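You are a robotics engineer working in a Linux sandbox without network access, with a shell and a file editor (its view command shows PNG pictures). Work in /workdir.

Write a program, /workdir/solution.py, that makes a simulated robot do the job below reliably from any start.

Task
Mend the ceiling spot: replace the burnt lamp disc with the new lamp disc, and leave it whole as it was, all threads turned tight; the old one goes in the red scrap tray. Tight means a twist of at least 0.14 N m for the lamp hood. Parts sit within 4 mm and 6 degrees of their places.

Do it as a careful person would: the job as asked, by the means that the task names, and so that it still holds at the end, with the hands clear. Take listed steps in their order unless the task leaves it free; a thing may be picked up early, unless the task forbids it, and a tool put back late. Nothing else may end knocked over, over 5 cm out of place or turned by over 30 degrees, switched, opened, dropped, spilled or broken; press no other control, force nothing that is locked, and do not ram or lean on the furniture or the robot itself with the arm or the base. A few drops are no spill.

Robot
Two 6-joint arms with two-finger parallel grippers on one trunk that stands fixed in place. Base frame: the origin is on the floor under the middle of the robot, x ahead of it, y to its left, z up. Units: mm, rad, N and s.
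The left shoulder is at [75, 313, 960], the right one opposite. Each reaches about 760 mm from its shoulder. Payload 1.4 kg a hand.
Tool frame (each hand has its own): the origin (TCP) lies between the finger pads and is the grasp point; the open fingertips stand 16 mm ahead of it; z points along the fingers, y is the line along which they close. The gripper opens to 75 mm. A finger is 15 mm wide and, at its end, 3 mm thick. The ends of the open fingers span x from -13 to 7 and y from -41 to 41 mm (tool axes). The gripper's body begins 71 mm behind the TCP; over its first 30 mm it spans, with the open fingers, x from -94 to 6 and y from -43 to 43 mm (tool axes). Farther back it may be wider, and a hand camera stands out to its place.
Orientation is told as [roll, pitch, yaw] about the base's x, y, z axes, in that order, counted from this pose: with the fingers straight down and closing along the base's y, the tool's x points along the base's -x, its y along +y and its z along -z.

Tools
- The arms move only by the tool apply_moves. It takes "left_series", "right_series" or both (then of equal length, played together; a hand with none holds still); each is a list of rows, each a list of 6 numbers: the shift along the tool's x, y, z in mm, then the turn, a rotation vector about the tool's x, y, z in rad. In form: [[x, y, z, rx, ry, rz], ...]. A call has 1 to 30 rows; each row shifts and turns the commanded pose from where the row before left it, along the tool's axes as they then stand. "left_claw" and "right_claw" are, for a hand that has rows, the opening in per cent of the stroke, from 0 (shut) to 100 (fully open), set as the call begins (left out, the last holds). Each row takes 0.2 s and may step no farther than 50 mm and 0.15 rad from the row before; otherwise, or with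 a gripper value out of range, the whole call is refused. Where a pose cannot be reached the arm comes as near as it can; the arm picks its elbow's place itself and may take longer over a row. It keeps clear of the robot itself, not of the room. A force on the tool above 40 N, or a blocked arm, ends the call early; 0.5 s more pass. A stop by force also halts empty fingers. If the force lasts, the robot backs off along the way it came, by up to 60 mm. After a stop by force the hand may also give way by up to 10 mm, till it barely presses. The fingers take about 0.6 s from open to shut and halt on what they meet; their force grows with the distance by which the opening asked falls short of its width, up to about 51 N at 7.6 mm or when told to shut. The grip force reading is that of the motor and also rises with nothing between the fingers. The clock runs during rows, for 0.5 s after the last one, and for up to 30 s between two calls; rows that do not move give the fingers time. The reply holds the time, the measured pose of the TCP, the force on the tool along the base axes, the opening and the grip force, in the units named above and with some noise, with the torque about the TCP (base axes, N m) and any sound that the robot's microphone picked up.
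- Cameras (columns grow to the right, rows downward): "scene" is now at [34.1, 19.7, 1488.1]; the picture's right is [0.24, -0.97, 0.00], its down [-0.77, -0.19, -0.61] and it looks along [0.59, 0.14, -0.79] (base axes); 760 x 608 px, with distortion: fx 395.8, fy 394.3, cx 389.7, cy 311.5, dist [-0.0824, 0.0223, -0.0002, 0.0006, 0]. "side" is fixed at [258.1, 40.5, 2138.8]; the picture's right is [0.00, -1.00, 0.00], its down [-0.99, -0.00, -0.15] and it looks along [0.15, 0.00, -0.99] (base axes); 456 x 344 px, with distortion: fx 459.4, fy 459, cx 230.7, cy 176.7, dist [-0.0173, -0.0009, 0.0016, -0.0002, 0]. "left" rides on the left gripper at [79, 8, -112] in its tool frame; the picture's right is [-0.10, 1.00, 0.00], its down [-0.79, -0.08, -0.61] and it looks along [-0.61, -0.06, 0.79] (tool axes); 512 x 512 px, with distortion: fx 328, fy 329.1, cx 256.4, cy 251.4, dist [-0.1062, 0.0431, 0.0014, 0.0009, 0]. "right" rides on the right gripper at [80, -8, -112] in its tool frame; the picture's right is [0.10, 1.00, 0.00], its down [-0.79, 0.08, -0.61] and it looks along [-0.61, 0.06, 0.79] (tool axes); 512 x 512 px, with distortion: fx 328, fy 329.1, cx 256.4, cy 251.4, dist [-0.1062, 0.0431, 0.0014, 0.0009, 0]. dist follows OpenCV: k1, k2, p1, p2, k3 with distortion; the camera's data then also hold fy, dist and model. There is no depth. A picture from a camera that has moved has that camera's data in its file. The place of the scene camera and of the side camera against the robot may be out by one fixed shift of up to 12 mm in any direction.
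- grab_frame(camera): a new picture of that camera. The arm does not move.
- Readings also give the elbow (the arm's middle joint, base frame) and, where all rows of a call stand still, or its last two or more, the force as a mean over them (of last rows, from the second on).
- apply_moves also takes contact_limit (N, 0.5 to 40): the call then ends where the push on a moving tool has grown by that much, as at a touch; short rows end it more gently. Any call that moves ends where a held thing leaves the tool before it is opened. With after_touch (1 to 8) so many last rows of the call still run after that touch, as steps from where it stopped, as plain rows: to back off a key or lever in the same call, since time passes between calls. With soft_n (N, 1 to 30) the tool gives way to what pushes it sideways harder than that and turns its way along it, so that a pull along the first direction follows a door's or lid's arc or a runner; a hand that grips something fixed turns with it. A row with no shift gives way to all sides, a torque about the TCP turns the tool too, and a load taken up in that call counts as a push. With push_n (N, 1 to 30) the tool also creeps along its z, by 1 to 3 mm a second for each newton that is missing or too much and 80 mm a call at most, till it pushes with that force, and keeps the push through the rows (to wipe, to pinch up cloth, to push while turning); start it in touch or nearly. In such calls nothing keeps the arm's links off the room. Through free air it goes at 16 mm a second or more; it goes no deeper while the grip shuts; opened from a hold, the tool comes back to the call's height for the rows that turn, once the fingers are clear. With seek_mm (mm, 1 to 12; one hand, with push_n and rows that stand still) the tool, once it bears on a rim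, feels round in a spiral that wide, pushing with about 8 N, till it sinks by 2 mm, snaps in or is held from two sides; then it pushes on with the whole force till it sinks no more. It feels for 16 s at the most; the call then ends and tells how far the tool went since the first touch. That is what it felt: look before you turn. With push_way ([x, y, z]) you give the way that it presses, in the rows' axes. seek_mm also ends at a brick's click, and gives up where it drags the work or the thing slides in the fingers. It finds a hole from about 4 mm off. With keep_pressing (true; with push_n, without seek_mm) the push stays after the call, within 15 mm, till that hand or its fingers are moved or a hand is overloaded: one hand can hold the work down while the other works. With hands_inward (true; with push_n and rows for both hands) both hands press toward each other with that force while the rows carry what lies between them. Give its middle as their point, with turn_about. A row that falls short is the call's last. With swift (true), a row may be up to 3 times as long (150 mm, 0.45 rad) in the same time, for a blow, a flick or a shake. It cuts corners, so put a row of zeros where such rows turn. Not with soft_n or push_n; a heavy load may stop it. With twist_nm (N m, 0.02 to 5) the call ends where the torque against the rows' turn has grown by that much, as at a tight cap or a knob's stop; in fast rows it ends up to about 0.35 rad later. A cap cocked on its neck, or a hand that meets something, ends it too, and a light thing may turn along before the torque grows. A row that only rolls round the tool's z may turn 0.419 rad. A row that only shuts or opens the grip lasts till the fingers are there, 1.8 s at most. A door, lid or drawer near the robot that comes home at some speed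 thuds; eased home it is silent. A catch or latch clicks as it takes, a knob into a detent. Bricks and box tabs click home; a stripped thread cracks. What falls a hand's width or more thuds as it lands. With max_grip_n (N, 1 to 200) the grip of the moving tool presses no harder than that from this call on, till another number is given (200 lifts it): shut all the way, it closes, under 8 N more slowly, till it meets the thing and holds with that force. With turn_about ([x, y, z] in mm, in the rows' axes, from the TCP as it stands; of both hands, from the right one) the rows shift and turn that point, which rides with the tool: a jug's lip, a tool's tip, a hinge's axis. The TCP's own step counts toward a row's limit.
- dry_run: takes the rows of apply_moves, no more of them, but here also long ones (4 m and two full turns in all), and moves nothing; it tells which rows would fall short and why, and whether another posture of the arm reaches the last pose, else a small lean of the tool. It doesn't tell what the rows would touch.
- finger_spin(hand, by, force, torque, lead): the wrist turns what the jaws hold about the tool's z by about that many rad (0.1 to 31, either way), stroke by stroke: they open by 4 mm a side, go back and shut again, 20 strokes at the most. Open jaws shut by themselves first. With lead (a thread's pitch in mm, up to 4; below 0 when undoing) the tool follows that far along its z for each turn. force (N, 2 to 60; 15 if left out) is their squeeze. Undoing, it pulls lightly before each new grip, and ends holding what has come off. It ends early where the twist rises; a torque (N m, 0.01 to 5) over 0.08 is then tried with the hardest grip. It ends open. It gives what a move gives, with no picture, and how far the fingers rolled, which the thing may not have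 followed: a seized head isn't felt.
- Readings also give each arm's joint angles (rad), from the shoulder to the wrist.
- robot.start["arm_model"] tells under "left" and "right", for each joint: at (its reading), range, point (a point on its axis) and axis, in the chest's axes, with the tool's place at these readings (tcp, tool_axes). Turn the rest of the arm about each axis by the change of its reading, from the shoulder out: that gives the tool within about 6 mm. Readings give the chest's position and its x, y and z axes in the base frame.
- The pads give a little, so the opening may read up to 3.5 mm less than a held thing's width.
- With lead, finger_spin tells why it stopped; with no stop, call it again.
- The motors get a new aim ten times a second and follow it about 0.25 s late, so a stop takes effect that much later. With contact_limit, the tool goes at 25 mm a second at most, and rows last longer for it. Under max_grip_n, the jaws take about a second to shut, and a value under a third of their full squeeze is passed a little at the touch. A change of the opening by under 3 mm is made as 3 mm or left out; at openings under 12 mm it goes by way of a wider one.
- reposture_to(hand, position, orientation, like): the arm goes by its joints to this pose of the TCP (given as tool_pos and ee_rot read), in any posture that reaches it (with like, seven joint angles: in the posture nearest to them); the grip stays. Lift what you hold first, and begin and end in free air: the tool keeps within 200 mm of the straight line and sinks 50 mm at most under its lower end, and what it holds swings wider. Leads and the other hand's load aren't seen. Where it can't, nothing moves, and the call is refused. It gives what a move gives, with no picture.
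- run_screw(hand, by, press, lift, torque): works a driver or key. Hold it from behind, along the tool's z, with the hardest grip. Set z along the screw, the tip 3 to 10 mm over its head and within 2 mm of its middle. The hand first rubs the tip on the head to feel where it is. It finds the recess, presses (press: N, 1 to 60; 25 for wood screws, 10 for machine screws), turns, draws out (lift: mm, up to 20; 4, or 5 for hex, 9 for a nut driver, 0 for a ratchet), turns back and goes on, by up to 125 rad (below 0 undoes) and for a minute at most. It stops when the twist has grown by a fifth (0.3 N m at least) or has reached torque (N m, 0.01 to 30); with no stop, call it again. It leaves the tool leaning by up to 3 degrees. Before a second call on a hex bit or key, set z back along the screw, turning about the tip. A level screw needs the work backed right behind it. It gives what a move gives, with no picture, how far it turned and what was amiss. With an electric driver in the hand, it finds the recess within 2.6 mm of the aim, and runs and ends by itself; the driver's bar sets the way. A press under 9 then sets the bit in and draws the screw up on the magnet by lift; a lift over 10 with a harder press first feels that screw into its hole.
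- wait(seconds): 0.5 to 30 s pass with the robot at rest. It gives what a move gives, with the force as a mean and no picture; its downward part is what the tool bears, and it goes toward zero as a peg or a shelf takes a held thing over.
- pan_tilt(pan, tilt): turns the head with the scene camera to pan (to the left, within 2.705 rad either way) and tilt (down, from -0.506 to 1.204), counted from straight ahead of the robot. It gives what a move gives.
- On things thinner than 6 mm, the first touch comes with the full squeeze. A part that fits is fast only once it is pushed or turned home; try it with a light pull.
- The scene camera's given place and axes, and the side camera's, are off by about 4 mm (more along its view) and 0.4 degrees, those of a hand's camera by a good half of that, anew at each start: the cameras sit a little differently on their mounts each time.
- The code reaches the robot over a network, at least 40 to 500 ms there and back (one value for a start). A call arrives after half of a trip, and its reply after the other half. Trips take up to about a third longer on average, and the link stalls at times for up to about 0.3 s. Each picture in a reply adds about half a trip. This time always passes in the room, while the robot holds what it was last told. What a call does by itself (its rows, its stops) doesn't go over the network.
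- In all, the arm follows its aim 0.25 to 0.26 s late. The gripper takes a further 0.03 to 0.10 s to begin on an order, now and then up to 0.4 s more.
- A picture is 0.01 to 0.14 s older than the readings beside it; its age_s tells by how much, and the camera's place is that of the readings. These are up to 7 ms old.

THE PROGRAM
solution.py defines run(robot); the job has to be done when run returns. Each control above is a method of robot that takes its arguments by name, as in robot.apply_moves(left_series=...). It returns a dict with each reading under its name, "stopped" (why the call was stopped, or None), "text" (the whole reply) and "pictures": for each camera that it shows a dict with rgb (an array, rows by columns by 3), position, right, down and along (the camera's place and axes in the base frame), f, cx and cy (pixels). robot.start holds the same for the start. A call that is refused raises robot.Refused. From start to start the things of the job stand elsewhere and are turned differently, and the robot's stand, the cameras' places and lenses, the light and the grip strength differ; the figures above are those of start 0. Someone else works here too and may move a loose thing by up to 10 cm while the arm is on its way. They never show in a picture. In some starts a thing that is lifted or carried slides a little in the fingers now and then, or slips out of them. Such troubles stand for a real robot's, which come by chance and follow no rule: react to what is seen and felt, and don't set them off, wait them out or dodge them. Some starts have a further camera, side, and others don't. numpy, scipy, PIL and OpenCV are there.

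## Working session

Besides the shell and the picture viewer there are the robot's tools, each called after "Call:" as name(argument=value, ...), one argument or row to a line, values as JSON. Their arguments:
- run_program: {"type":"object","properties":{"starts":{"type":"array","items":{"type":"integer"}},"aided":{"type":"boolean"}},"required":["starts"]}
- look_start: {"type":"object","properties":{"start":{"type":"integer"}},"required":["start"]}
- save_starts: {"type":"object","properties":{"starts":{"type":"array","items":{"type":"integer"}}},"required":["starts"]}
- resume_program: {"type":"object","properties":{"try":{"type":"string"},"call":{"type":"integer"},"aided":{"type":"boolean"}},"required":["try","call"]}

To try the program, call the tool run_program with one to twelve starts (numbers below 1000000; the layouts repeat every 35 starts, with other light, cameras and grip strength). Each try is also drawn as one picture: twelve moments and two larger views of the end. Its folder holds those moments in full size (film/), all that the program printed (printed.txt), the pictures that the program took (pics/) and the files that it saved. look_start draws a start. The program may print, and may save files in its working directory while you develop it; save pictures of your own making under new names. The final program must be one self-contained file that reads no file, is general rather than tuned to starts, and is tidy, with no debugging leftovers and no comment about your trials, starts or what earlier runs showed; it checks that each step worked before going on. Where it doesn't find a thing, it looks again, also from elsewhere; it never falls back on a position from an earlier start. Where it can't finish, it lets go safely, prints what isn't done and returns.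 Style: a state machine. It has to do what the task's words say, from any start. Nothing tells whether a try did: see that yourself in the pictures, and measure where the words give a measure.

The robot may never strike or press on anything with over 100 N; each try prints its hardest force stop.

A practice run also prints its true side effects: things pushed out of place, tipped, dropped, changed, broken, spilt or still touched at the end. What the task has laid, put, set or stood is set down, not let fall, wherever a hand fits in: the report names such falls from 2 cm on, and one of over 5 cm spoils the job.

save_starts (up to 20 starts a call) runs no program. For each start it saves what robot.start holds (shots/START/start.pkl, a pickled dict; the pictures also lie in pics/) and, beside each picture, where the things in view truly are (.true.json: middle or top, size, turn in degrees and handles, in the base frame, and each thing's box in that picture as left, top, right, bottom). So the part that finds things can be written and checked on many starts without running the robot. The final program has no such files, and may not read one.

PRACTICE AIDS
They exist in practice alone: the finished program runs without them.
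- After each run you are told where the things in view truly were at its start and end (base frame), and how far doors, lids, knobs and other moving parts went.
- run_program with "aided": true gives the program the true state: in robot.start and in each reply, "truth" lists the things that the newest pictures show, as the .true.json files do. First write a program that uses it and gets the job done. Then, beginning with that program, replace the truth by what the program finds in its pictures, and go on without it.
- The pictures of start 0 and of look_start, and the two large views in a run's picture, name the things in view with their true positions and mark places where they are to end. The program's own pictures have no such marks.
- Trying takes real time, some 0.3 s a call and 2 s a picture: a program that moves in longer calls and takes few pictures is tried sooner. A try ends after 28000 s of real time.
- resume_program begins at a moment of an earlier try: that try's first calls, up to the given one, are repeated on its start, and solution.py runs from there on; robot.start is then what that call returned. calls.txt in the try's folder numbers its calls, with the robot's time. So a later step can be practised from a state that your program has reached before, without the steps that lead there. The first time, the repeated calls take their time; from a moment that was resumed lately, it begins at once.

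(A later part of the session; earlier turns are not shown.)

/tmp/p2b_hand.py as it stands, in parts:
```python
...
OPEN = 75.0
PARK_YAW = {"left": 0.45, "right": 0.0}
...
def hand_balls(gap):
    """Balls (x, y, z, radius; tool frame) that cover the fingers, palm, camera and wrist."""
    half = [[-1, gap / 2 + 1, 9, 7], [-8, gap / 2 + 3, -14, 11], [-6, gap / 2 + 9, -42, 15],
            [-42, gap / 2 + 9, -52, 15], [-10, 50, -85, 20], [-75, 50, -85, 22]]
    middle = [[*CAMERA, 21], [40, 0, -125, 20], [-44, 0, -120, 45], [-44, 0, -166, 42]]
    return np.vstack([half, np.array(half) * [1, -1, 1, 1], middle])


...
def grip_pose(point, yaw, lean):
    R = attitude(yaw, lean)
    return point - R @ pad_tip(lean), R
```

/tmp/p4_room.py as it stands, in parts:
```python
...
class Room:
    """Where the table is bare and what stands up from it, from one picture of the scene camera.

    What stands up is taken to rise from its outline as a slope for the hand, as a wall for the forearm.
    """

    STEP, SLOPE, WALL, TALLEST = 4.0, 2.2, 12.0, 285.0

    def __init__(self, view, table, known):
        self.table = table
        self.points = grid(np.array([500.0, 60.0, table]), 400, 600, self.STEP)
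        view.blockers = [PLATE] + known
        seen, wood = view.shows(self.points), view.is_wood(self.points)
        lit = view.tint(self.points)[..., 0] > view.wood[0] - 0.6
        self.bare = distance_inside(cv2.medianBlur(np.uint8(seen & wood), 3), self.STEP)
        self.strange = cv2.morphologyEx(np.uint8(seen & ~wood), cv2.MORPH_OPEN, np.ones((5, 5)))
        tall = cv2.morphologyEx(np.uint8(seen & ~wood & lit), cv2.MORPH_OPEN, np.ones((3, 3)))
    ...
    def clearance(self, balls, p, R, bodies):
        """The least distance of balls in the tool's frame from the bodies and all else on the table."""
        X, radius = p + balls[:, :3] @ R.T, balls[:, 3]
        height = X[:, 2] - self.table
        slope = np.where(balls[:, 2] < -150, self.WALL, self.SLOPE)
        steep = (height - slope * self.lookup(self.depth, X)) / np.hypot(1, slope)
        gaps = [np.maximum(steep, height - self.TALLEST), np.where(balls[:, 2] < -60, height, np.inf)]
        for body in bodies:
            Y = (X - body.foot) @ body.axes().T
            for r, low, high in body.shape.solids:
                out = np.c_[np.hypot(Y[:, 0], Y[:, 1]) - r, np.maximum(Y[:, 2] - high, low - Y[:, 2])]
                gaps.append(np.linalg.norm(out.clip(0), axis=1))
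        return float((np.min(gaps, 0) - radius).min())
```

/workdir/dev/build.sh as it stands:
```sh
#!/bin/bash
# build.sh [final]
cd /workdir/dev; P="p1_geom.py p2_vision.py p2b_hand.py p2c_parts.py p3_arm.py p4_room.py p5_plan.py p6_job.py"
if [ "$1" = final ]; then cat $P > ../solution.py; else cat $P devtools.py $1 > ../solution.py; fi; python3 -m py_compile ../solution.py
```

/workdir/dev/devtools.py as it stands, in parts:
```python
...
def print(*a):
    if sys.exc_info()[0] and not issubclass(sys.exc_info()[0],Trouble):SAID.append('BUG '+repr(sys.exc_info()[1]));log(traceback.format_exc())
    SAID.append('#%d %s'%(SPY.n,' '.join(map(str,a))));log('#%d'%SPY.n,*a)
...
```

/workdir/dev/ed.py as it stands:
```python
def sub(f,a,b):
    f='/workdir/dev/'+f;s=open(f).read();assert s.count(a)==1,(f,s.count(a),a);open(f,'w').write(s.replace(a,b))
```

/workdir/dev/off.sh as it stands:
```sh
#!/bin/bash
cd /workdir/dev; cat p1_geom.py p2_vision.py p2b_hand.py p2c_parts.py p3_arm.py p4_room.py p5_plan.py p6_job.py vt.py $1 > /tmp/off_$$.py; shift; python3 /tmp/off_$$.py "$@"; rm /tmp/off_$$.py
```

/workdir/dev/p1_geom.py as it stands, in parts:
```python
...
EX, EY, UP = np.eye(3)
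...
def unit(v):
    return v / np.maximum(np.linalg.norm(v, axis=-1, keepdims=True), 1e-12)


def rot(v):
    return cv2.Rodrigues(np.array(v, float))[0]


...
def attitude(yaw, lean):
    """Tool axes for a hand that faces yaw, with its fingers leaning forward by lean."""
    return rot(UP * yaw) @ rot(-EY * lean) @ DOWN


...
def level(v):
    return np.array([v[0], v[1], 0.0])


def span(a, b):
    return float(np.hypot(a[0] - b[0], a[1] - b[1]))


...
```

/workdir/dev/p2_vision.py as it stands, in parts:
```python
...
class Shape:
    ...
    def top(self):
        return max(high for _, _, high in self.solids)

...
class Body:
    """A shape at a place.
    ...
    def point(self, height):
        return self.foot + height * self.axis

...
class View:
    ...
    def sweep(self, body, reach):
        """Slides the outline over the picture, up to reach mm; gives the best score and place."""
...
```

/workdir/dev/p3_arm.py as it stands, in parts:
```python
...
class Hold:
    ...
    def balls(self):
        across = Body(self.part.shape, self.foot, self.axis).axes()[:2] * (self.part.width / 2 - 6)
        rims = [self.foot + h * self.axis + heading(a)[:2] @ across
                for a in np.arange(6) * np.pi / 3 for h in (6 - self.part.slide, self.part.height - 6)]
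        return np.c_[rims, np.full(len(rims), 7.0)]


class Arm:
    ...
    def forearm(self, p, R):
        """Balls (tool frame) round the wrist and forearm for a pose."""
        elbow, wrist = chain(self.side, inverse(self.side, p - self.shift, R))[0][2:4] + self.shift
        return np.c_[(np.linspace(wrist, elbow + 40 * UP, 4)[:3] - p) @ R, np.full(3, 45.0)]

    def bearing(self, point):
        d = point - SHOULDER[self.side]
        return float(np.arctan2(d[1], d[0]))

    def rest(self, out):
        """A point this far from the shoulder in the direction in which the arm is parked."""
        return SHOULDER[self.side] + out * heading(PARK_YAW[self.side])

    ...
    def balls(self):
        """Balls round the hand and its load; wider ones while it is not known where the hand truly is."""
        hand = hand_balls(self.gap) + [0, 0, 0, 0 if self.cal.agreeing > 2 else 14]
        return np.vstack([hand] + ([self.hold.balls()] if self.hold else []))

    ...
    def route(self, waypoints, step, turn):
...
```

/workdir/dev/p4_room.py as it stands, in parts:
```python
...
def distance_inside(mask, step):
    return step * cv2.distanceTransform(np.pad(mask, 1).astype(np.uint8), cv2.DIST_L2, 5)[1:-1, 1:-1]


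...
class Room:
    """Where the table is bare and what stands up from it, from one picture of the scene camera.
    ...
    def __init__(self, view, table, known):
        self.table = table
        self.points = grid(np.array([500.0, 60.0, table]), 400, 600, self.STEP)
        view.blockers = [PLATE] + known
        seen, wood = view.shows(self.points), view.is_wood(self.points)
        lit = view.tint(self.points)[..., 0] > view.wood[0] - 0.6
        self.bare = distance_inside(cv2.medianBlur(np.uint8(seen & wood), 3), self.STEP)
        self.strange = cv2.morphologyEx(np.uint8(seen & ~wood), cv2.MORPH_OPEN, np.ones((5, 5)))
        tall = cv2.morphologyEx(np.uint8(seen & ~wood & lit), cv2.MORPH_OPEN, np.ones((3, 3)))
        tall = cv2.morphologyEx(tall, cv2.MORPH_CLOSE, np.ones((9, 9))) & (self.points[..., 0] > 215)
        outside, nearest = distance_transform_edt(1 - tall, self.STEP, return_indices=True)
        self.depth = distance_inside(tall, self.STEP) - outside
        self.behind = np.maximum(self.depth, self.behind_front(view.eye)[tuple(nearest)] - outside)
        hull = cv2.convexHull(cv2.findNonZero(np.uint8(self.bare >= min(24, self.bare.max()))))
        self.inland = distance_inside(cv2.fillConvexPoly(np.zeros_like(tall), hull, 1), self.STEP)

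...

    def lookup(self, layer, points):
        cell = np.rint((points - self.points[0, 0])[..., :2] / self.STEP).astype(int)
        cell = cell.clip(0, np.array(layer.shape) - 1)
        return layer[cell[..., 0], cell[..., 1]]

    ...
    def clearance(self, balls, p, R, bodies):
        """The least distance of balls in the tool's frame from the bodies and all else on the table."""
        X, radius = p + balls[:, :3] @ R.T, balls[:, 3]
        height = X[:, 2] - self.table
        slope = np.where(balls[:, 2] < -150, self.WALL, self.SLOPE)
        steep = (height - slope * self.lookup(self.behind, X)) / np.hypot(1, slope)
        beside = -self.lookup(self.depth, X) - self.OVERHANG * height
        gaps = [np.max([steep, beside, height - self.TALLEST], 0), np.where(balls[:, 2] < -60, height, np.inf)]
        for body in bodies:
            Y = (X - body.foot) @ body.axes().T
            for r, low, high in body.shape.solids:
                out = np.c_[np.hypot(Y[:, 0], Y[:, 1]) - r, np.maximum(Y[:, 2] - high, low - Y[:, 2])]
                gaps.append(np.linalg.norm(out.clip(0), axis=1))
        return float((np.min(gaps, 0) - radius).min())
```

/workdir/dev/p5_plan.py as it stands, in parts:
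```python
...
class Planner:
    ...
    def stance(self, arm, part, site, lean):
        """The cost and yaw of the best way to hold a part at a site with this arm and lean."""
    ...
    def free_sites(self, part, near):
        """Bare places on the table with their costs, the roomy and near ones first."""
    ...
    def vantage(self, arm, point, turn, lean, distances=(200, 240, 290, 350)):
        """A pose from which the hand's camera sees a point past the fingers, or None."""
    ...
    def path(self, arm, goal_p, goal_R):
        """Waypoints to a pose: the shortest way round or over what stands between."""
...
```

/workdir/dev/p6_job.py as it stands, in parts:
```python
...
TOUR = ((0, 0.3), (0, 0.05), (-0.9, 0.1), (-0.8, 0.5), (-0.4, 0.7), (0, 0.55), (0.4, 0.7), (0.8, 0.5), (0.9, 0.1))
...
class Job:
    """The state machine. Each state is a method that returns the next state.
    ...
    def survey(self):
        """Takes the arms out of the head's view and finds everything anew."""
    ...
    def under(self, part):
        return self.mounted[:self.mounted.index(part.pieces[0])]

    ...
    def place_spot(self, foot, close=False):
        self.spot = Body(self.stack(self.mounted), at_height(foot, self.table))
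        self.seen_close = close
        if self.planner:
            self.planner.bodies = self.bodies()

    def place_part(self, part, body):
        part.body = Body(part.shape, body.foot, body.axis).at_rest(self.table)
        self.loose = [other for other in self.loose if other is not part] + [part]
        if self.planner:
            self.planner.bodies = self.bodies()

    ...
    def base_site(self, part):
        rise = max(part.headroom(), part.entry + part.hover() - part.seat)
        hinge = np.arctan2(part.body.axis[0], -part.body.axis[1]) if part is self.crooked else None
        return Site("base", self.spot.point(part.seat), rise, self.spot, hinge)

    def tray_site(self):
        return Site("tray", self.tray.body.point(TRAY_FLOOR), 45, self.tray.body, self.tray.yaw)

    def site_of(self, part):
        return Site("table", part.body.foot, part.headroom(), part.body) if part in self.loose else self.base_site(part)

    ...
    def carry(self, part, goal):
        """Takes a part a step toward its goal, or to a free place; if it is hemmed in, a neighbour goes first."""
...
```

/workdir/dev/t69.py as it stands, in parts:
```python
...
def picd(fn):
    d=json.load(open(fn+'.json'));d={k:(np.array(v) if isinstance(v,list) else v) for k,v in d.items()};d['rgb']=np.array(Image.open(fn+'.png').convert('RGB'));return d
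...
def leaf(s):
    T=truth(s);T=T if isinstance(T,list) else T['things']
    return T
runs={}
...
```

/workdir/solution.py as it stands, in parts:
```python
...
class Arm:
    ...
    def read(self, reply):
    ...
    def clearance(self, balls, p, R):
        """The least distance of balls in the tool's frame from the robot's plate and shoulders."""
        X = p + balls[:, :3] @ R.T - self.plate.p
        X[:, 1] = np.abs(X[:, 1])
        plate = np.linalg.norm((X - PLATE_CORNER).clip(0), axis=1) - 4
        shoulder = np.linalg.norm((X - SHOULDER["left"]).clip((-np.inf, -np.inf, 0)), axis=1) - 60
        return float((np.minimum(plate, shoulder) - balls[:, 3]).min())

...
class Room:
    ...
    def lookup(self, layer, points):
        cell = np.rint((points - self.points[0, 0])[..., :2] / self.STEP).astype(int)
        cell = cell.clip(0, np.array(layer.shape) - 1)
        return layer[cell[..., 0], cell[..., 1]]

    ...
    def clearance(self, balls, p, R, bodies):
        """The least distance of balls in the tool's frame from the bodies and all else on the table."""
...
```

View /tmp/a.png

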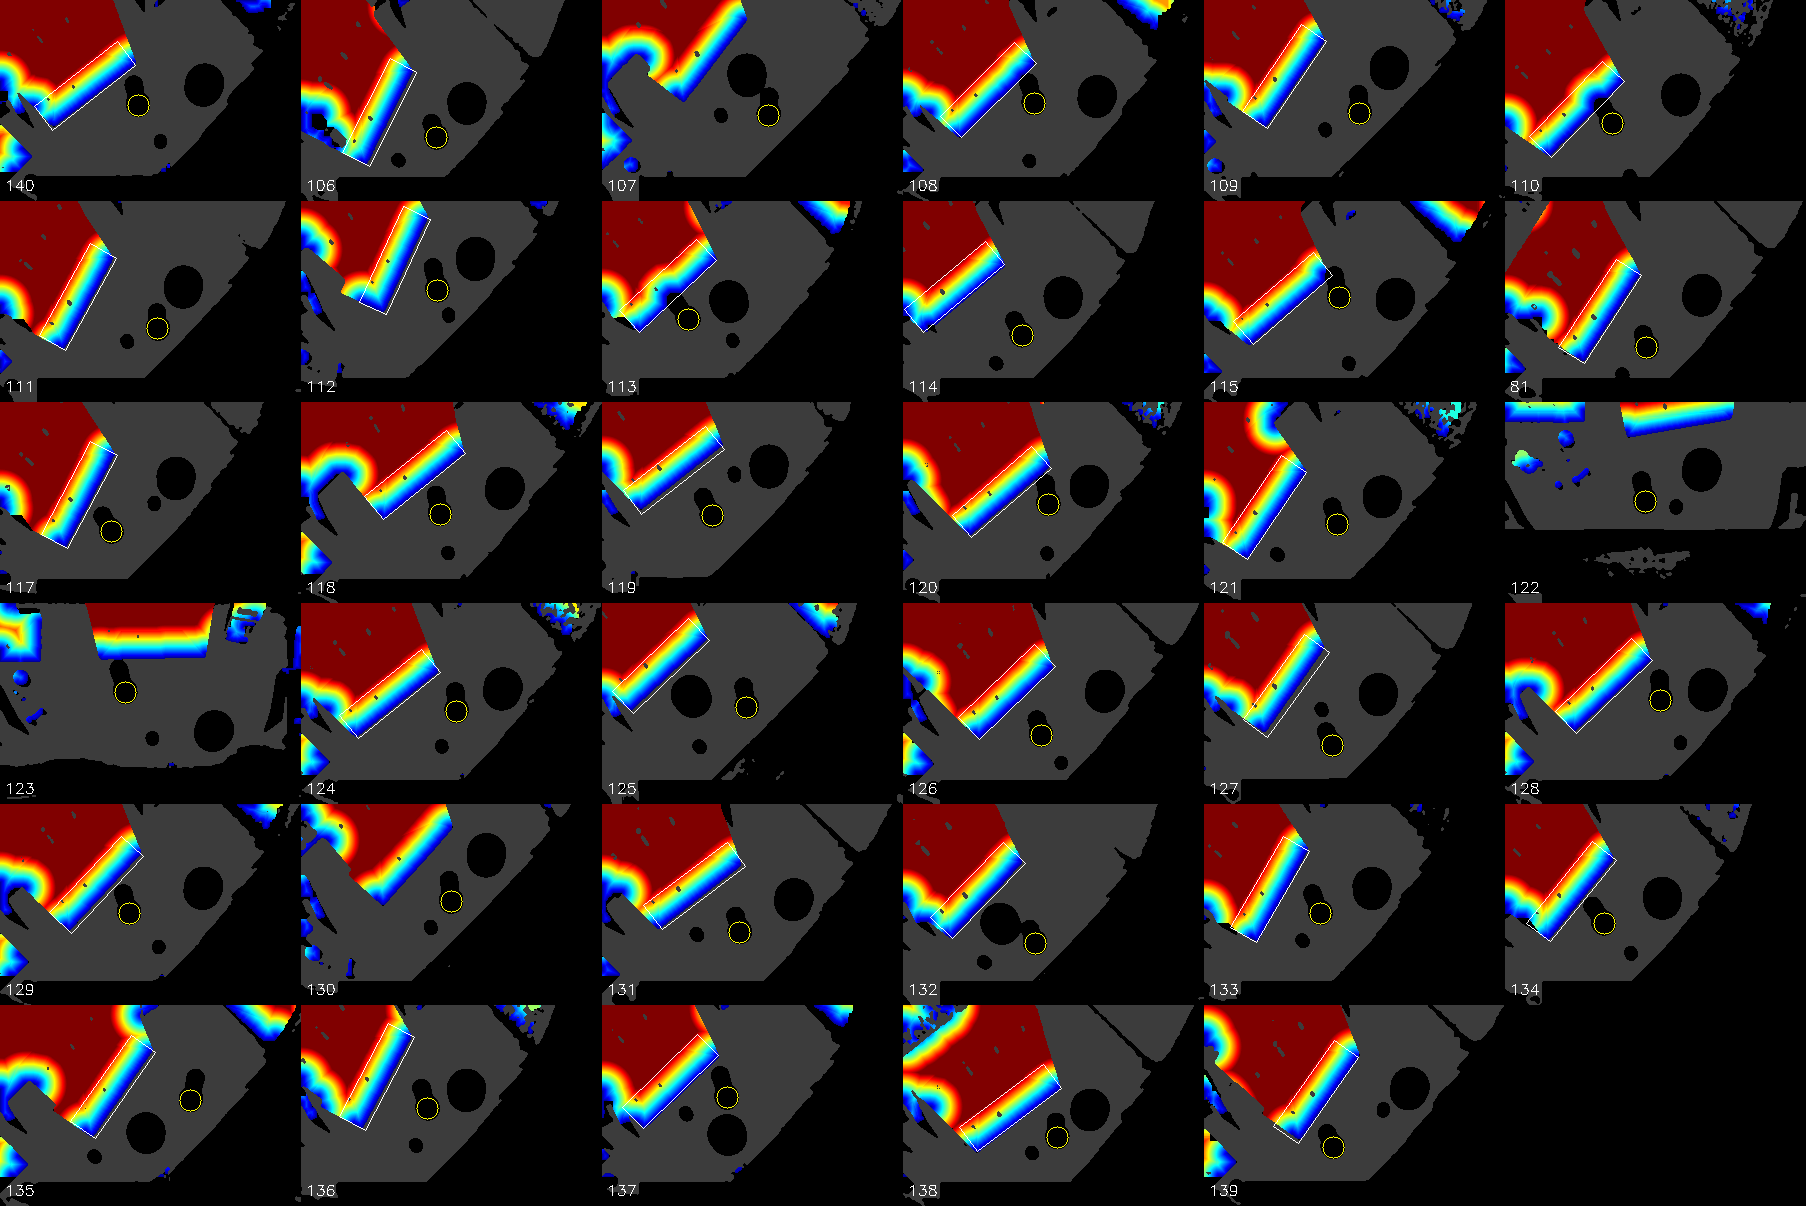

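```bash
cd /workdir/dev; sed -n '1,/^print(len(runs))/p' t69.py > t70.py; cat >> t70.py <<'E'
new_clear=Room.clearance
def old_clear(self, balls, p, R, bodies):
    b,o=self.behind,Room.OVERHANG;self.behind=self.depth;self.OVERHANG=1e3
    try:return new_clear(self,balls,p,R,bodies)
    finally:self.behind=b;self.OVERHANG=o
def one(l):
    s,r=runs[l];T=leaf(s);st=pickle.load(open('/workdir/shots/%d/start.pkl'%l,'rb'))
    L=[t for t in T if t['name']=='leaflet' and t['centre'][0]>400]
    pts=np.zeros((0,3))
    for t in L:
        o,Q=np.array([*t['centre'][:2],740.]),rot(UP*np.radians(t['yaw']))
        pts=np.array([o+Q@[x,-96+120*u,265*u] for x in np.arange(-210,211,6) for u in np.linspace(0,1,50)])
    from scipy.spatial import cKDTree
    tree=cKDTree(pts) if len(pts) else None
    def tg(arm,p,R):
        if tree is None:return 999
        B=np.vstack([hand_balls(OPEN),arm.forearm(p,R)]);return (tree.query(p+B[:,:3]@R.T)[0]-B[:,3]).min()
    class Rb:
        start=st
        def pan_tilt(s,**k):pass
        def grab_frame(s,**k):return {'pictures':{'scene':picd(r+'/pics/005_scene')}}
    out=[]
    for f in (old_clear,new_clear):
        Room.clearance=f
        j=Job(Rb());j.park=lambda **k:None;j.survey();line=[];worst=[999]
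        def at(arm,p,R):arm.pose=lambda:(p,R)
        def parked(arm):return arm.rest(210)+45*UP,attitude(PARK_YAW[arm.side],.1)
        def go(arm,pose):
            try:w=j.planner.path(arm,*pose)
            except Trouble:line.append('NOPATH');at(arm,*pose);return -999
            g=min(tg(arm,*q) for q in arm.route(w,15,.1));at(arm,*pose);worst.append(g);return g
        for a in j.arms:at(a,*parked(a));a.cal.agreeing=9
        sw=j.planner.sweep(j.hood,j.site_of(j.hood));sw.arm.calibrated=True
        line.append('%s%.2f/%.1f'%(sw.arm.side[0],sw.cost,sw.high-sw.low));n=0
        for turn,lean in TOUR:
            pose=j.planner.vantage(sw.arm,j.spot.point(j.spot.shape.top()/2),turn,lean)
            if pose:n+=1;go(sw.arm,pose)
        go(sw.arm,parked(sw.arm));line.append('v%d'%n)
        P=j.piles[2];assert len(P.pieces)==3
        for part,goal in ((j.hood,None),(P,None),(j.burnt,'t'),(j.new,'b'),(P,'b'),(j.hood,'b')):
            for _ in range(3):
                if part is j.new and part not in j.loose:line.append('nonew');break
                g=None if not goal else j.tray_site() if goal=='t' else j.base_site(part);s0=j.site_of(part)
                c=j.planner.carry(part,s0,g)
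                if not c.arm:line.append('NONE');break
                c.arm.calibrated=True
                go(c.arm,grip_pose(s0.foot+(part.grip+s0.rise)*UP,c.yaw_from,c.lean_from));go(c.arm,grip_pose(c.goal.foot+(part.grip+c.goal.rise)*UP,c.yaw_to,c.lean_to));go(c.arm,parked(c.arm))
                line.append('%s%.1f'%(c.arm.side[0],c.cost))
                if part in j.loose:j.loose.remove(part)
                else:j.mounted=j.under(part)
                if c.goal.kind=='table':j.place_part(part,Body(part.shape,c.goal.foot))
                elif c.goal.kind=='base':j.mounted=j.mounted+part.pieces
                j.place_spot(j.spot.foot)
                if not goal or c.goal.kind!='table':break
        line.append('gap %.0f'%min(worst))
        # any free site
        G=[];a=j.arms[0];lv=j.optics[2]
        for cost,site in itertools.islice(j.planner.free_sites(lv,np.array([330,380,740.])),8):
            c,yaw=j.planner.stance(a,lv,site,.26)
            if c<np.inf:
                at(a,*grip_pose(j.spot.point(150),a.bearing(j.spot.foot),.26));G.append(min(go(a,grip_pose(site.foot+50*UP,yaw,.26)),tg(a,*grip_pose(site.foot+8*UP,yaw,.26)),go(a,parked(a))))
        line.append('| sites %d gap %.0f'%(len(G),min(G+[999])))
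        out.append(' '.join(line))
    return '%d %s\n    %s'%(s,out[0],out[1] if out[1]!=out[0] else 'same')
with Pool(2) as p:
    for o in p.imap(one,sorted(runs)):print(o,flush=True)
E
time ./off.sh t70.py
```

```text
35
140 l0.50/2.6 v9 l0.3 l0.3 r1.2 l0.0 l0.0 l0.0 gap 115 | sites 8 gap 36
    same
106 l0.50/2.6 v9 l0.4 l0.4 l0.5 l0.6 l0.0 l0.0 gap 54 | sites 8 gap -13
    same
107 r0.50/2.6 v9 r0.3 r0.3 l0.9 l0.0 r0.0 r0.0 gap 999 | sites 8 gap 999
    same
108 l0.50/2.6 v9 l0.3 l0.4 l1.2 l0.2 l0.0 l0.0 gap 57 | sites 8 gap 32
    same
109 l0.50/2.6 v9 l0.3 l0.6 r1.1 l0.0 l0.0 l0.0 gap 68 | sites 8 gap 31
    same
110 l0.50/2.6 v9 l0.3 l0.3 l0.8 l6.0 l0.4 l0.0 l0.0 gap 62 | sites 8 gap 41
    same
111 l0.50/2.6 v9 l0.4 l0.6 r0.6 l0.0 l0.0 l0.0 gap 82 | sites 8 gap 31
    same
112 l0.58/2.6 v9 l0.4 l0.6 r2.0 l0.1 l0.1 l0.1 gap 87 | sites 8 gap 19
    same
113 l0.50/2.6 v9 l0.3 l0.4 l0.1 l0.0 l0.0 l0.0 gap 88 | sites 8 gap 53
    same
114 l0.50/2.6 v9 l0.3 l0.4 l0.5 l0.6 l0.0 l0.0 gap 161 | sites 8 gap 85
    same
115 l0.58/2.6 v9 l0.4 l0.4 l1.0 l0.8 l0.0 l0.1 gap 73 | sites 8 gap 35
    same
81 l0.50/2.6 v9 l0.4 l0.3 r0.5 l4.4 l0.0 l0.0 l0.0 gap -18 | sites 8 gap -19
    l0.50/2.6 v9 l0.4 l0.3 r0.5 l4.8 l0.3 l0.0 l0.0 gap 31 | sites 6 gap 9
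117 l0.50/2.6 v9 l0.3 l0.4 r1.3 l0.1 l0.1 l0.0 gap 89 | sites 8 gap 10
    l0.50/2.6 v9 l0.3 l0.4 r1.3 l0.1 l0.1 l0.0 gap 89 | sites 8 gap 6
118 l0.50/2.6 v9 l0.3 l0.3 r0.9 l0.0 l0.0 l0.0 gap 109 | sites 8 gap 20
    same
119 l0.50/2.6 v9 l0.3 l0.3 l1.8 l0.4 l0.0 l0.0 gap 82 | sites 8 gap 93
    same
120 l0.54/2.6 v9 l0.4 l0.3 r1.0 l0.0 l0.0 l0.0 gap 85 | sites 8 gap 2
    same
121 l0.50/2.6 v9 l0.3 l0.3 l0.8 l0.1 l0.0 l0.0 gap 80 | sites 8 gap 39
    same
122 l0.56/2.6 v9 l0.4 l0.6 r1.5 l0.1 l0.2 l0.1 gap 999 | sites 8 gap 999
    same
123 l0.58/2.6 v9 l0.4 l0.4 l1.0 l0.1 l0.1 l0.1 gap 999 | sites 8 gap 999
    l0.58/2.6 v9 l0.4 l0.4 l1.4 l0.1 l0.1 l0.1 gap 999 | sites 8 gap 999
124 l0.54/2.6 v9 l0.4 l0.3 r0.7 l0.0 l0.0 l0.0 gap 91 | sites 8 gap 21
    same
125 l0.50/2.6 v9 l0.3 l0.8 l0.2 l0.0 l0.0 l0.0 gap 103 | sites 8 gap 98
    same
126 l0.50/2.6 v9 l0.3 l0.3 r0.6 l0.1 l0.0 l0.0 gap 60 | sites 8 gap 0
    same
127 l0.50/2.6 v9 l0.3 l0.4 r0.6 l0.0 l0.0 l0.0 gap 84 | sites 8 gap 18
    same
128 l0.61/2.6 v9 l0.4 l0.4 r0.9 l0.1 l0.1 l0.1 gap 71 | sites 8 gap 6
    same
129 l0.50/2.6 v9 l0.3 l0.3 r1.3 l0.0 l0.0 l0.0 gap 98 | sites 8 gap -4
    same
130 l0.58/2.6 v9 l0.4 l0.6 r2.1 l0.1 l0.1 l0.1 gap 999 | sites 8 gap 999
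    same
131 l0.50/2.6 v9 l0.3 l0.4 r0.6 l0.0 l0.0 l0.0 gap 77 | sites 8 gap 43
    same
132 l0.50/2.6 v9 l0.4 l0.6 l0.1 l0.4 l0.2 l0.0 gap 86 | sites 8 gap 7
    same
133 l0.50/2.6 v9 l0.3 l0.4 l0.8 l0.0 l0.0 l0.0 gap 56 | sites 8 gap 12
    same
134 l0.50/2.6 v9 l0.3 l0.3 l0.5 l0.0 l0.0 l0.0 gap 102 | sites 8 gap 29
    same
135 r0.58/2.6 v9 r0.5 r0.4 r0.5 r2.2 r0.1 r0.1 gap 55 | sites 8 gap 2
    r0.58/2.6 v9 r0.5 r0.4 r0.5 r2.2 r0.1 r0.1 gap 55 | sites 8 gap -1
136 l0.50/2.6 v9 l0.3 l0.3 l0.8 l0.0 l0.0 l0.0 gap 91 | sites 8 gap 26
    same
137 l0.58/2.6 v9 l0.4 l0.6 l0.0 l0.0 l0.0 l0.1 gap 55 | sites 8 gap 61
    same
138 l0.50/2.6 v9 l0.7 l0.7 r0.5 l0.0 l0.0 l0.1 gap 80 | sites 8 gap 25
    l0.50/2.6 v9 l0.7 l0.7 r0.5 l0.0 l0.0 l0.1 gap 80 | sites 8 gap 20
139 l0.50/2.6 v9 l0.3 l0.4 r0.6 r0.2 l0.0 l0.0 gap 54 | sites 8 gap -17
    l0.50/2.6 v9 l0.3 l0.4 r0.6 r0.2 l0.0 l0.0 gap 54 | sites 7 gap -16
real	2m40.742s
user	5m8.740s
sys	0m1.925s
```

```bash
cd /workdir; md5sum solution.py; cd dev; python3 - <<'E'
s=open('t70.py').read()
s=s.replace("for f in (old_clear,new_clear):","for f in (new_clear,new_clear)[:1]:").replace("return '%d %s\\n    %s'%(s,out[0],out[1] if out[1]!=out[0] else 'same')","return '%d %s\\n%s'%(s,out[0],'\\n'.join(t for _,t in sorted(W)[:2]))")
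s=s.replace("B=np.vstack([hand_balls(OPEN),arm.forearm(p,R)]);return (tree.query(p+B[:,:3]@R.T)[0]-B[:,3]).min()",
"""B=np.vstack([hand_balls(OPEN),arm.forearm(p,R)]);X=p+B[:,:3]@R.T;d,i=tree.query(X);d=d-B[:,3];k=d.argmin();room=J[0].planner.room
        if d[k]<12:W.append((d[k],'   true %.0f model %.0f ball %s at %s board %s depth %.0f behind %.0f'%(d[k],room.clearance(B[k:k+1],p,R,[]),B[k].round(),X[k].round(),pts[i[k]].round(),room.lookup(room.depth,X[k]),room.lookup(room.behind,X[k]))))
        return d[k]""")
s=s.replace("    class Rb:","    W=[];J=[0]\n    class Rb:").replace("j.survey();","j.survey();J[0]=j;").replace("p.imap(one,sorted(runs))","p.imap(one,[x%35 for x in (106,117,120,126,128,129,132,135,139,81)])")
open('t71.py','w').write(s)
E
./off.sh t71.py
```

```text
32793b54cc0dc1836a2a6ebc6d3786a7  solution.py
35
106 l0.50/2.6 v9 l0.4 l0.4 l0.5 l0.6 l0.0 l0.0 gap 54 | sites 8 gap -13
   true -13 model 40 ball [ -6. -46. -42.  15.] at [299. 485. 987.] board [299. 484. 989.] depth 16 behind 52
   true -13 model 48 ball [-42. -46. -52.  15.] at [ 317.  481. 1006.] board [ 319.  482. 1005.] depth 9 behind 52
117 l0.50/2.6 v9 l0.3 l0.4 r1.3 l0.1 l0.1 l0.0 gap 89 | sites 8 gap 6
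   true 6 model 37 ball [-75. -50. -85.  22.] at [314. 444. 865.] board [341. 438. 859.] depth -28 behind -8
   true 9 model 40 ball [-10. -50. -85.  20.] at [319. 458. 890.] board [347. 449. 886.] depth -27 behind 2
120 l0.54/2.6 v9 l0.4 l0.3 r1.0 l0.0 l0.0 l0.0 gap 85 | sites 8 gap 2
   true 2 model 19 ball [-75. -50. -85.  22.] at [383. 438. 865.] board [401. 423. 864.] depth -20 behind 11
   true 10 model 37 ball [-75. -50. -85.  22.] at [383. 438. 907.] board [412. 433. 897.] depth -20 behind 11
126 l0.50/2.6 v9 l0.3 l0.3 r0.6 l0.1 l0.0 l0.0 gap 60 | sites 8 gap 0
   true 0 model 19 ball [-75. -50. -85.  22.] at [381. 409. 865.] board [398. 395. 864.] depth -20 behind 11
   true 7 model 37 ball [-75. -50. -85.  22.] at [381. 409. 907.] board [408. 405. 897.] depth -20 behind 11
128 l0.61/2.6 v9 l0.4 l0.4 r0.9 l0.1 l0.1 l0.1 gap 71 | sites 8 gap 6
   true 6 model 40 ball [-75. -50. -85.  22.] at [394. 423. 865.] board [420. 413. 859.] depth -26 behind -11
129 l0.50/2.6 v9 l0.3 l0.3 r1.3 l0.0 l0.0 l0.0 gap 98 | sites 8 gap -4
   true -4 model 32 ball [-75. -50. -85.  22.] at [405. 421. 865.] board [422. 415. 859.] depth -17 behind -3
   true 8 model 49 ball [-75. -50. -85.  22.] at [405. 421. 907.] board [433. 428. 897.] depth -17 behind -3
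132 l0.50/2.6 v9 l0.4 l0.6 l0.1 l0.4 l0.2 l0.0 gap 86 | sites 8 gap 7
   true 7 model 32 ball [-75. -50. -85.  22.] at [373. 510. 865.] board [401. 504. 859.] depth -20 behind -2
135 r0.58/2.6 v9 r0.5 r0.4 r0.5 r2.2 r0.1 r0.1 gap 55 | sites 8 gap -1
   true -1 model 38 ball [-75. -50. -85.  22.] at [392. 352. 907.] board [410. 342. 908.] depth -17 behind 10
   true 2 model 41 ball [-75. -50. -85.  22.] at [389. 351. 907.] board [409. 340. 902.] depth -20 behind 7
139 l0.50/2.6 v9 l0.3 l0.4 r0.6 r0.2 l0.0 l0.0 gap 54 | sites 7 gap -16
   true -16 model 25 ball [-75. -50. -85.  22.] at [392. 352. 907.] board [390. 346. 908.] depth -17 behind 24
   true -15 model 31 ball [-75. -50. -85.  22.] at [386. 349. 919.] board [393. 350. 918.] depth -18 behind 23
81 l0.50/2.6 v9 l0.4 l0.3 r0.5 l4.8 l0.3 l0.0 l0.0 gap 31 | sites 6 gap 9
   true 9 model 48 ball [ -1. -38.   9.   7.] at [298. 442. 996.] board [313. 442. 994.] depth -23 behind 56
   true 9 model 35 ball [ -8. -40. -14.  11.] at [ 305.  454. 1020.] board [ 316.  447. 1005.] depth -22 behind 77
```

```bash
cd /workdir/dev; cp old/c12/p1_geom.py p1_geom.py; cp old/c12/p4_room.py p4_room.py; cat > e_tmp.py <<'E'
from ed import sub
sub('p4_room.py','''    What stands up is taken to rise from its outline as a slope for the hand, as a wall for the forearm.
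    """

    STEP, SLOPE, WALL, TALLEST = 4.0, 2.2, 12.0, 285.0
''','''    What stands up is taken to rise from its outline as a slope for the hand, as a wall for the forearm.
    What has a long front, as a leaning board has, keeps its height up to its sides, which may overhang a little.
    """

    STEP, SLOPE, WALL, OVERHANG, TALLEST = 4.0, 2.2, 12.0, 0.12, 285.0
''')
sub('p4_room.py','''        self.depth = distance_inside(tall, self.STEP) - outside
''','''        self.depth = distance_inside(tall, self.STEP) - outside
        self.behind = np.max([self.depth, *self.behind_fronts(np.uint8(tall), view.eye)], 0)
''')
sub('p4_room.py','''    def lookup(self, layer, points):
''','''    def behind_fronts(self, tall, eye):
        """For each long edge of the outline that faces the eye, how far the places near it lie behind its line."""
        for outline in cv2.findContours(tall, cv2.RETR_EXTERNAL, cv2.CHAIN_APPROX_SIMPLE)[0]:
            columns, rows = cv2.approxPolyDP(outline, 2.5, True)[:, 0].T
            corners = self.points[rows, columns]
            for a, b in zip(corners, np.roll(corners, -1, 0)):
                middle, along = (a + b) / 2, unit(b - a)
                inward, X = np.cross(UP, along), self.points - middle
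                if span(a, b) > 100 and inward @ unit(level(middle - eye)) > 0.45:
                    near = (np.abs(X @ along) < span(a, b) / 2 + 100) & (X @ inward < 220)
                    yield np.where(near, X @ inward, -np.inf)

    def lookup(self, layer, points):
''')
sub('p4_room.py','''        steep = (height - slope * self.lookup(self.depth, X)) / np.hypot(1, slope)
        gaps = [np.maximum(steep, height - self.TALLEST), np.where(balls[:, 2] < -60, height, np.inf)]
''','''        steep = (height - slope * self.lookup(self.behind, X)) / np.hypot(1, slope)
        beside = -self.lookup(self.depth, X) - self.OVERHANG * height
        gaps = [np.max([steep, beside, height - self.TALLEST], 0), np.where(balls[:, 2] < -60, height, np.inf)]
''')
E
python3 e_tmp.py; rm e_tmp.py; ./off.sh t69.py; ./off.sh t71.py
```

```text
35
35
106 l0.50/2.6 v9 l0.4 l0.4 l0.5 l0.6 l0.0 l0.0 gap 54 NOPATH | sites 6 gap -999

117 l0.50/2.6 v9 l0.3 l0.4 r1.3 l0.1 l0.1 l0.0 gap 89 | sites 6 gap 10
   true 10 model 12 ball [-75. -50. -85.  22.] at [313. 423. 865.] board [340. 436. 854.] depth -18 behind 19
120 l0.54/2.6 v9 l0.4 l0.3 r1.0 l0.0 l0.0 l0.0 gap 85 | sites 8 gap 13

126 l0.50/2.6 v9 l0.3 l0.3 r0.6 l0.1 l0.0 l0.0 gap 60 | sites 8 gap 13

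128 l0.61/2.6 v9 l0.4 l0.4 r0.9 l0.1 l0.1 l0.1 gap 71 | sites 8 gap 25

129 l0.50/2.6 v9 l0.3 l0.3 r1.3 l0.0 l0.0 l0.0 gap 98 | sites 8 gap 19

132 l0.50/2.6 v9 l0.4 l0.6 l0.1 l0.4 l0.2 l0.0 gap 86 | sites 8 gap 23

135 r0.58/2.6 v9 r0.5 r0.4 r0.5 r2.2 r0.1 r0.1 gap 55 | sites 7 gap 11
   true 11 model 9 ball [-75. -50. -85.  22.] at [365. 326. 865.] board [398. 324. 859.] depth -23 behind 23
139 l0.50/2.6 v9 l0.3 l0.4 r0.6 r0.2 l0.0 l0.0 gap 54 | sites 5 gap 24

81 l0.50/2.6 v9 l0.4 l0.3 r0.5 l4.8 l0.3 l0.0 l0.0 gap 35 | sites 5 gap 20
```

View /tmp/a.png

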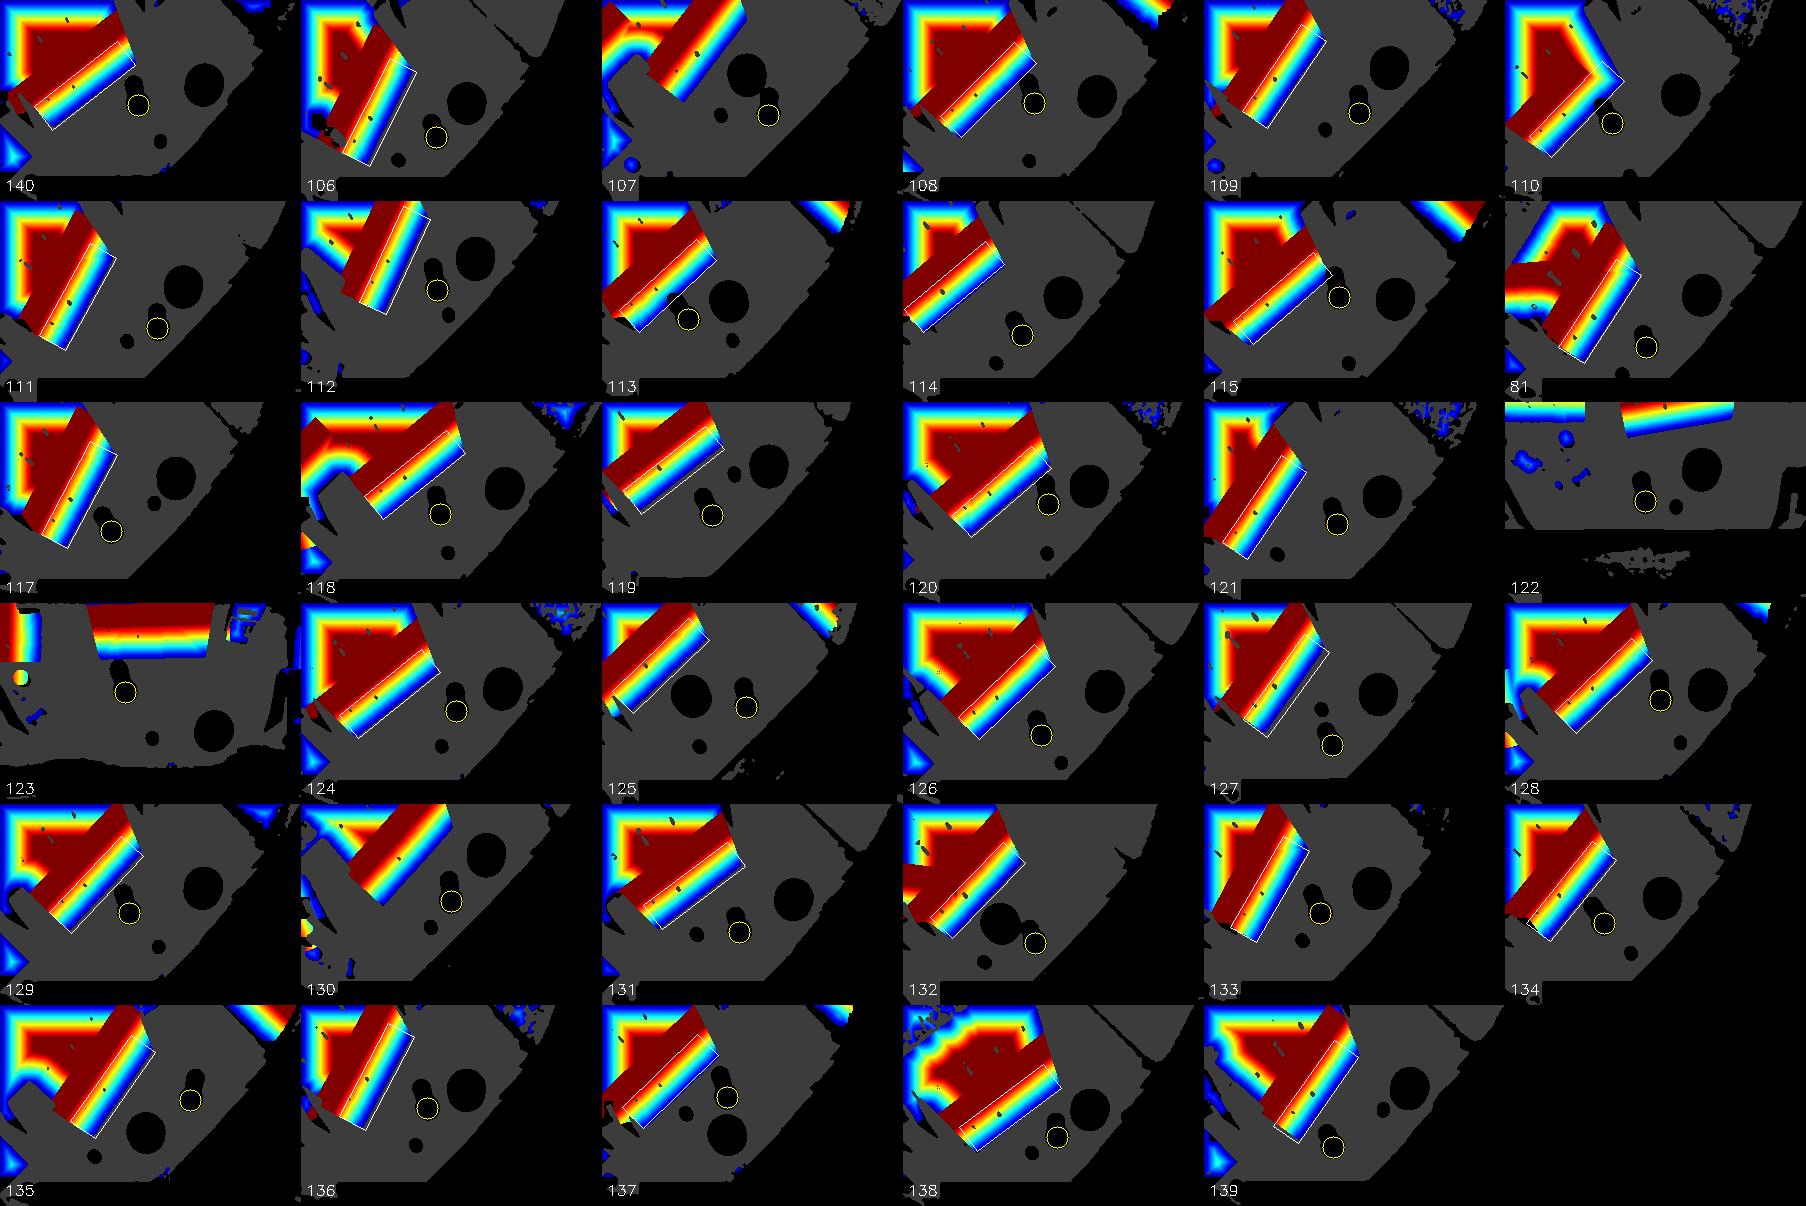

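```bash
cd /workdir/dev; sed -i "s/except Trouble:line.append('NOPATH');/except Trouble:line.append('NOPATH %s>%s g %.0f %.0f'%(arm.pose()[0].round(),pose[0].round(),j.planner.gap(arm,*arm.pose(),arm.balls(),j.planner.bodies),j.planner.gap(arm,*pose,arm.balls(),j.planner.bodies)));/" t70.py; ./off.sh t70.py | awk 'NR==1{next} /same/{next} {print}' | grep -B1 '^    ' | grep -v '^--' | cut -c1-220
```

```text
106 l0.50/2.6 v9 l0.4 l0.4 l0.5 l0.6 l0.0 l0.0 gap 54 | sites 8 gap -13
    l0.50/2.6 v9 l0.4 l0.4 l0.5 l0.6 l0.0 l0.0 gap 54 NOPATH [349. 121. 905.]>[220. 585. 805.] g 42 15 | sites 6 gap -999
81 l0.50/2.6 v9 l0.4 l0.3 r0.5 l4.4 l0.0 l0.0 l0.0 gap -18 | sites 8 gap -19
    l0.50/2.6 v9 l0.4 l0.3 r0.5 l4.8 l0.3 l0.0 l0.0 gap 35 | sites 5 gap 20
117 l0.50/2.6 v9 l0.3 l0.4 r1.3 l0.1 l0.1 l0.0 gap 89 | sites 8 gap 10
    l0.50/2.6 v9 l0.3 l0.4 r1.3 l0.1 l0.1 l0.0 gap 89 | sites 6 gap 10
120 l0.54/2.6 v9 l0.4 l0.3 r1.0 l0.0 l0.0 l0.0 gap 85 | sites 8 gap 2
    l0.54/2.6 v9 l0.4 l0.3 r1.0 l0.0 l0.0 l0.0 gap 85 | sites 8 gap 13
126 l0.50/2.6 v9 l0.3 l0.3 r0.6 l0.1 l0.0 l0.0 gap 60 | sites 8 gap 0
    l0.50/2.6 v9 l0.3 l0.3 r0.6 l0.1 l0.0 l0.0 gap 60 | sites 8 gap 13
128 l0.61/2.6 v9 l0.4 l0.4 r0.9 l0.1 l0.1 l0.1 gap 71 | sites 8 gap 6
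    l0.61/2.6 v9 l0.4 l0.4 r0.9 l0.1 l0.1 l0.1 gap 71 | sites 8 gap 25
129 l0.50/2.6 v9 l0.3 l0.3 r1.3 l0.0 l0.0 l0.0 gap 98 | sites 8 gap -4
    l0.50/2.6 v9 l0.3 l0.3 r1.3 l0.0 l0.0 l0.0 gap 98 | sites 8 gap 19
132 l0.50/2.6 v9 l0.4 l0.6 l0.1 l0.4 l0.2 l0.0 gap 86 | sites 8 gap 7
    l0.50/2.6 v9 l0.4 l0.6 l0.1 l0.4 l0.2 l0.0 gap 86 | sites 8 gap 23
135 r0.58/2.6 v9 r0.5 r0.4 r0.5 r2.2 r0.1 r0.1 gap 55 | sites 8 gap 2
    r0.58/2.6 v9 r0.5 r0.4 r0.5 r2.2 r0.1 r0.1 gap 55 | sites 7 gap 11
138 l0.50/2.6 v9 l0.7 l0.7 r0.5 l0.0 l0.0 l0.1 gap 80 | sites 8 gap 25
    l0.50/2.6 v9 l0.7 l0.7 r0.5 l0.0 l0.0 l0.1 gap 80 | sites 7 gap 29
139 l0.50/2.6 v9 l0.3 l0.4 r0.6 r0.2 l0.0 l0.0 gap 54 | sites 8 gap -17
    l0.50/2.6 v9 l0.3 l0.4 r0.6 r0.2 l0.0 l0.0 gap 54 | sites 5 gap 24
```

```bash
cd /workdir/dev; ./build.sh final; cd ..; awk 'length>120' solution.py | wc -l; python3 -m pyflakes solution.py 2>&1 | head; diff dev/old/c12/solution_final.py solution.py; md5sum solution.py; mkdir -p dev/old/c13; cp dev/p[1-6]*.py dev/old/c13/; cp solution.py dev/old/c13/solution_final.py
```

```text
0
python3.13: No module named pyflakes
981a982
>     What has a long front, as a leaning board has, keeps its height up to its sides, which may overhang a little.
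984c985
<     STEP, SLOPE, WALL, TALLEST = 4.0, 2.2, 12.0, 285.0
---
>     STEP, SLOPE, WALL, OVERHANG, TALLEST = 4.0, 2.2, 12.0, 0.12, 285.0
997a999
>         self.behind = np.max([self.depth, *self.behind_fronts(np.uint8(tall), view.eye)], 0)
1000a1003,1014
>     def behind_fronts(self, tall, eye):
>         """For each long edge of the outline that faces the eye, how far the places near it lie behind its line."""
>         for outline in cv2.findContours(tall, cv2.RETR_EXTERNAL, cv2.CHAIN_APPROX_SIMPLE)[0]:
>             columns, rows = cv2.approxPolyDP(outline, 2.5, True)[:, 0].T
>             corners = self.points[rows, columns]
>             for a, b in zip(corners, np.roll(corners, -1, 0)):
>                 middle, along = (a + b) / 2, unit(b - a)
>                 inward, X = np.cross(UP, along), self.points - middle
>                 if span(a, b) > 100 and inward @ unit(level(middle - eye)) > 0.45:
>                     near = (np.abs(X @ along) < span(a, b) / 2 + 100) & (X @ inward < 220)
>                     yield np.where(near, X @ inward, -np.inf)
> 
1024,1025c1038,1040
<         steep = (height - slope * self.lookup(self.depth, X)) / np.hypot(1, slope)
<         gaps = [np.maximum(steep, height - self.TALLEST), np.where(balls[:, 2] < -60, height, np.inf)]
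---
>         steep = (height - slope * self.lookup(self.behind, X)) / np.hypot(1, slope)
>         beside = -self.lookup(self.depth, X) - self.OVERHANG * height
>         gaps = [np.max([steep, beside, height - self.TALLEST], 0), np.where(balls[:, 2] < -60, height, np.inf)]
377e67dbf570296bf2db3271bc2c765e  solution.py
```

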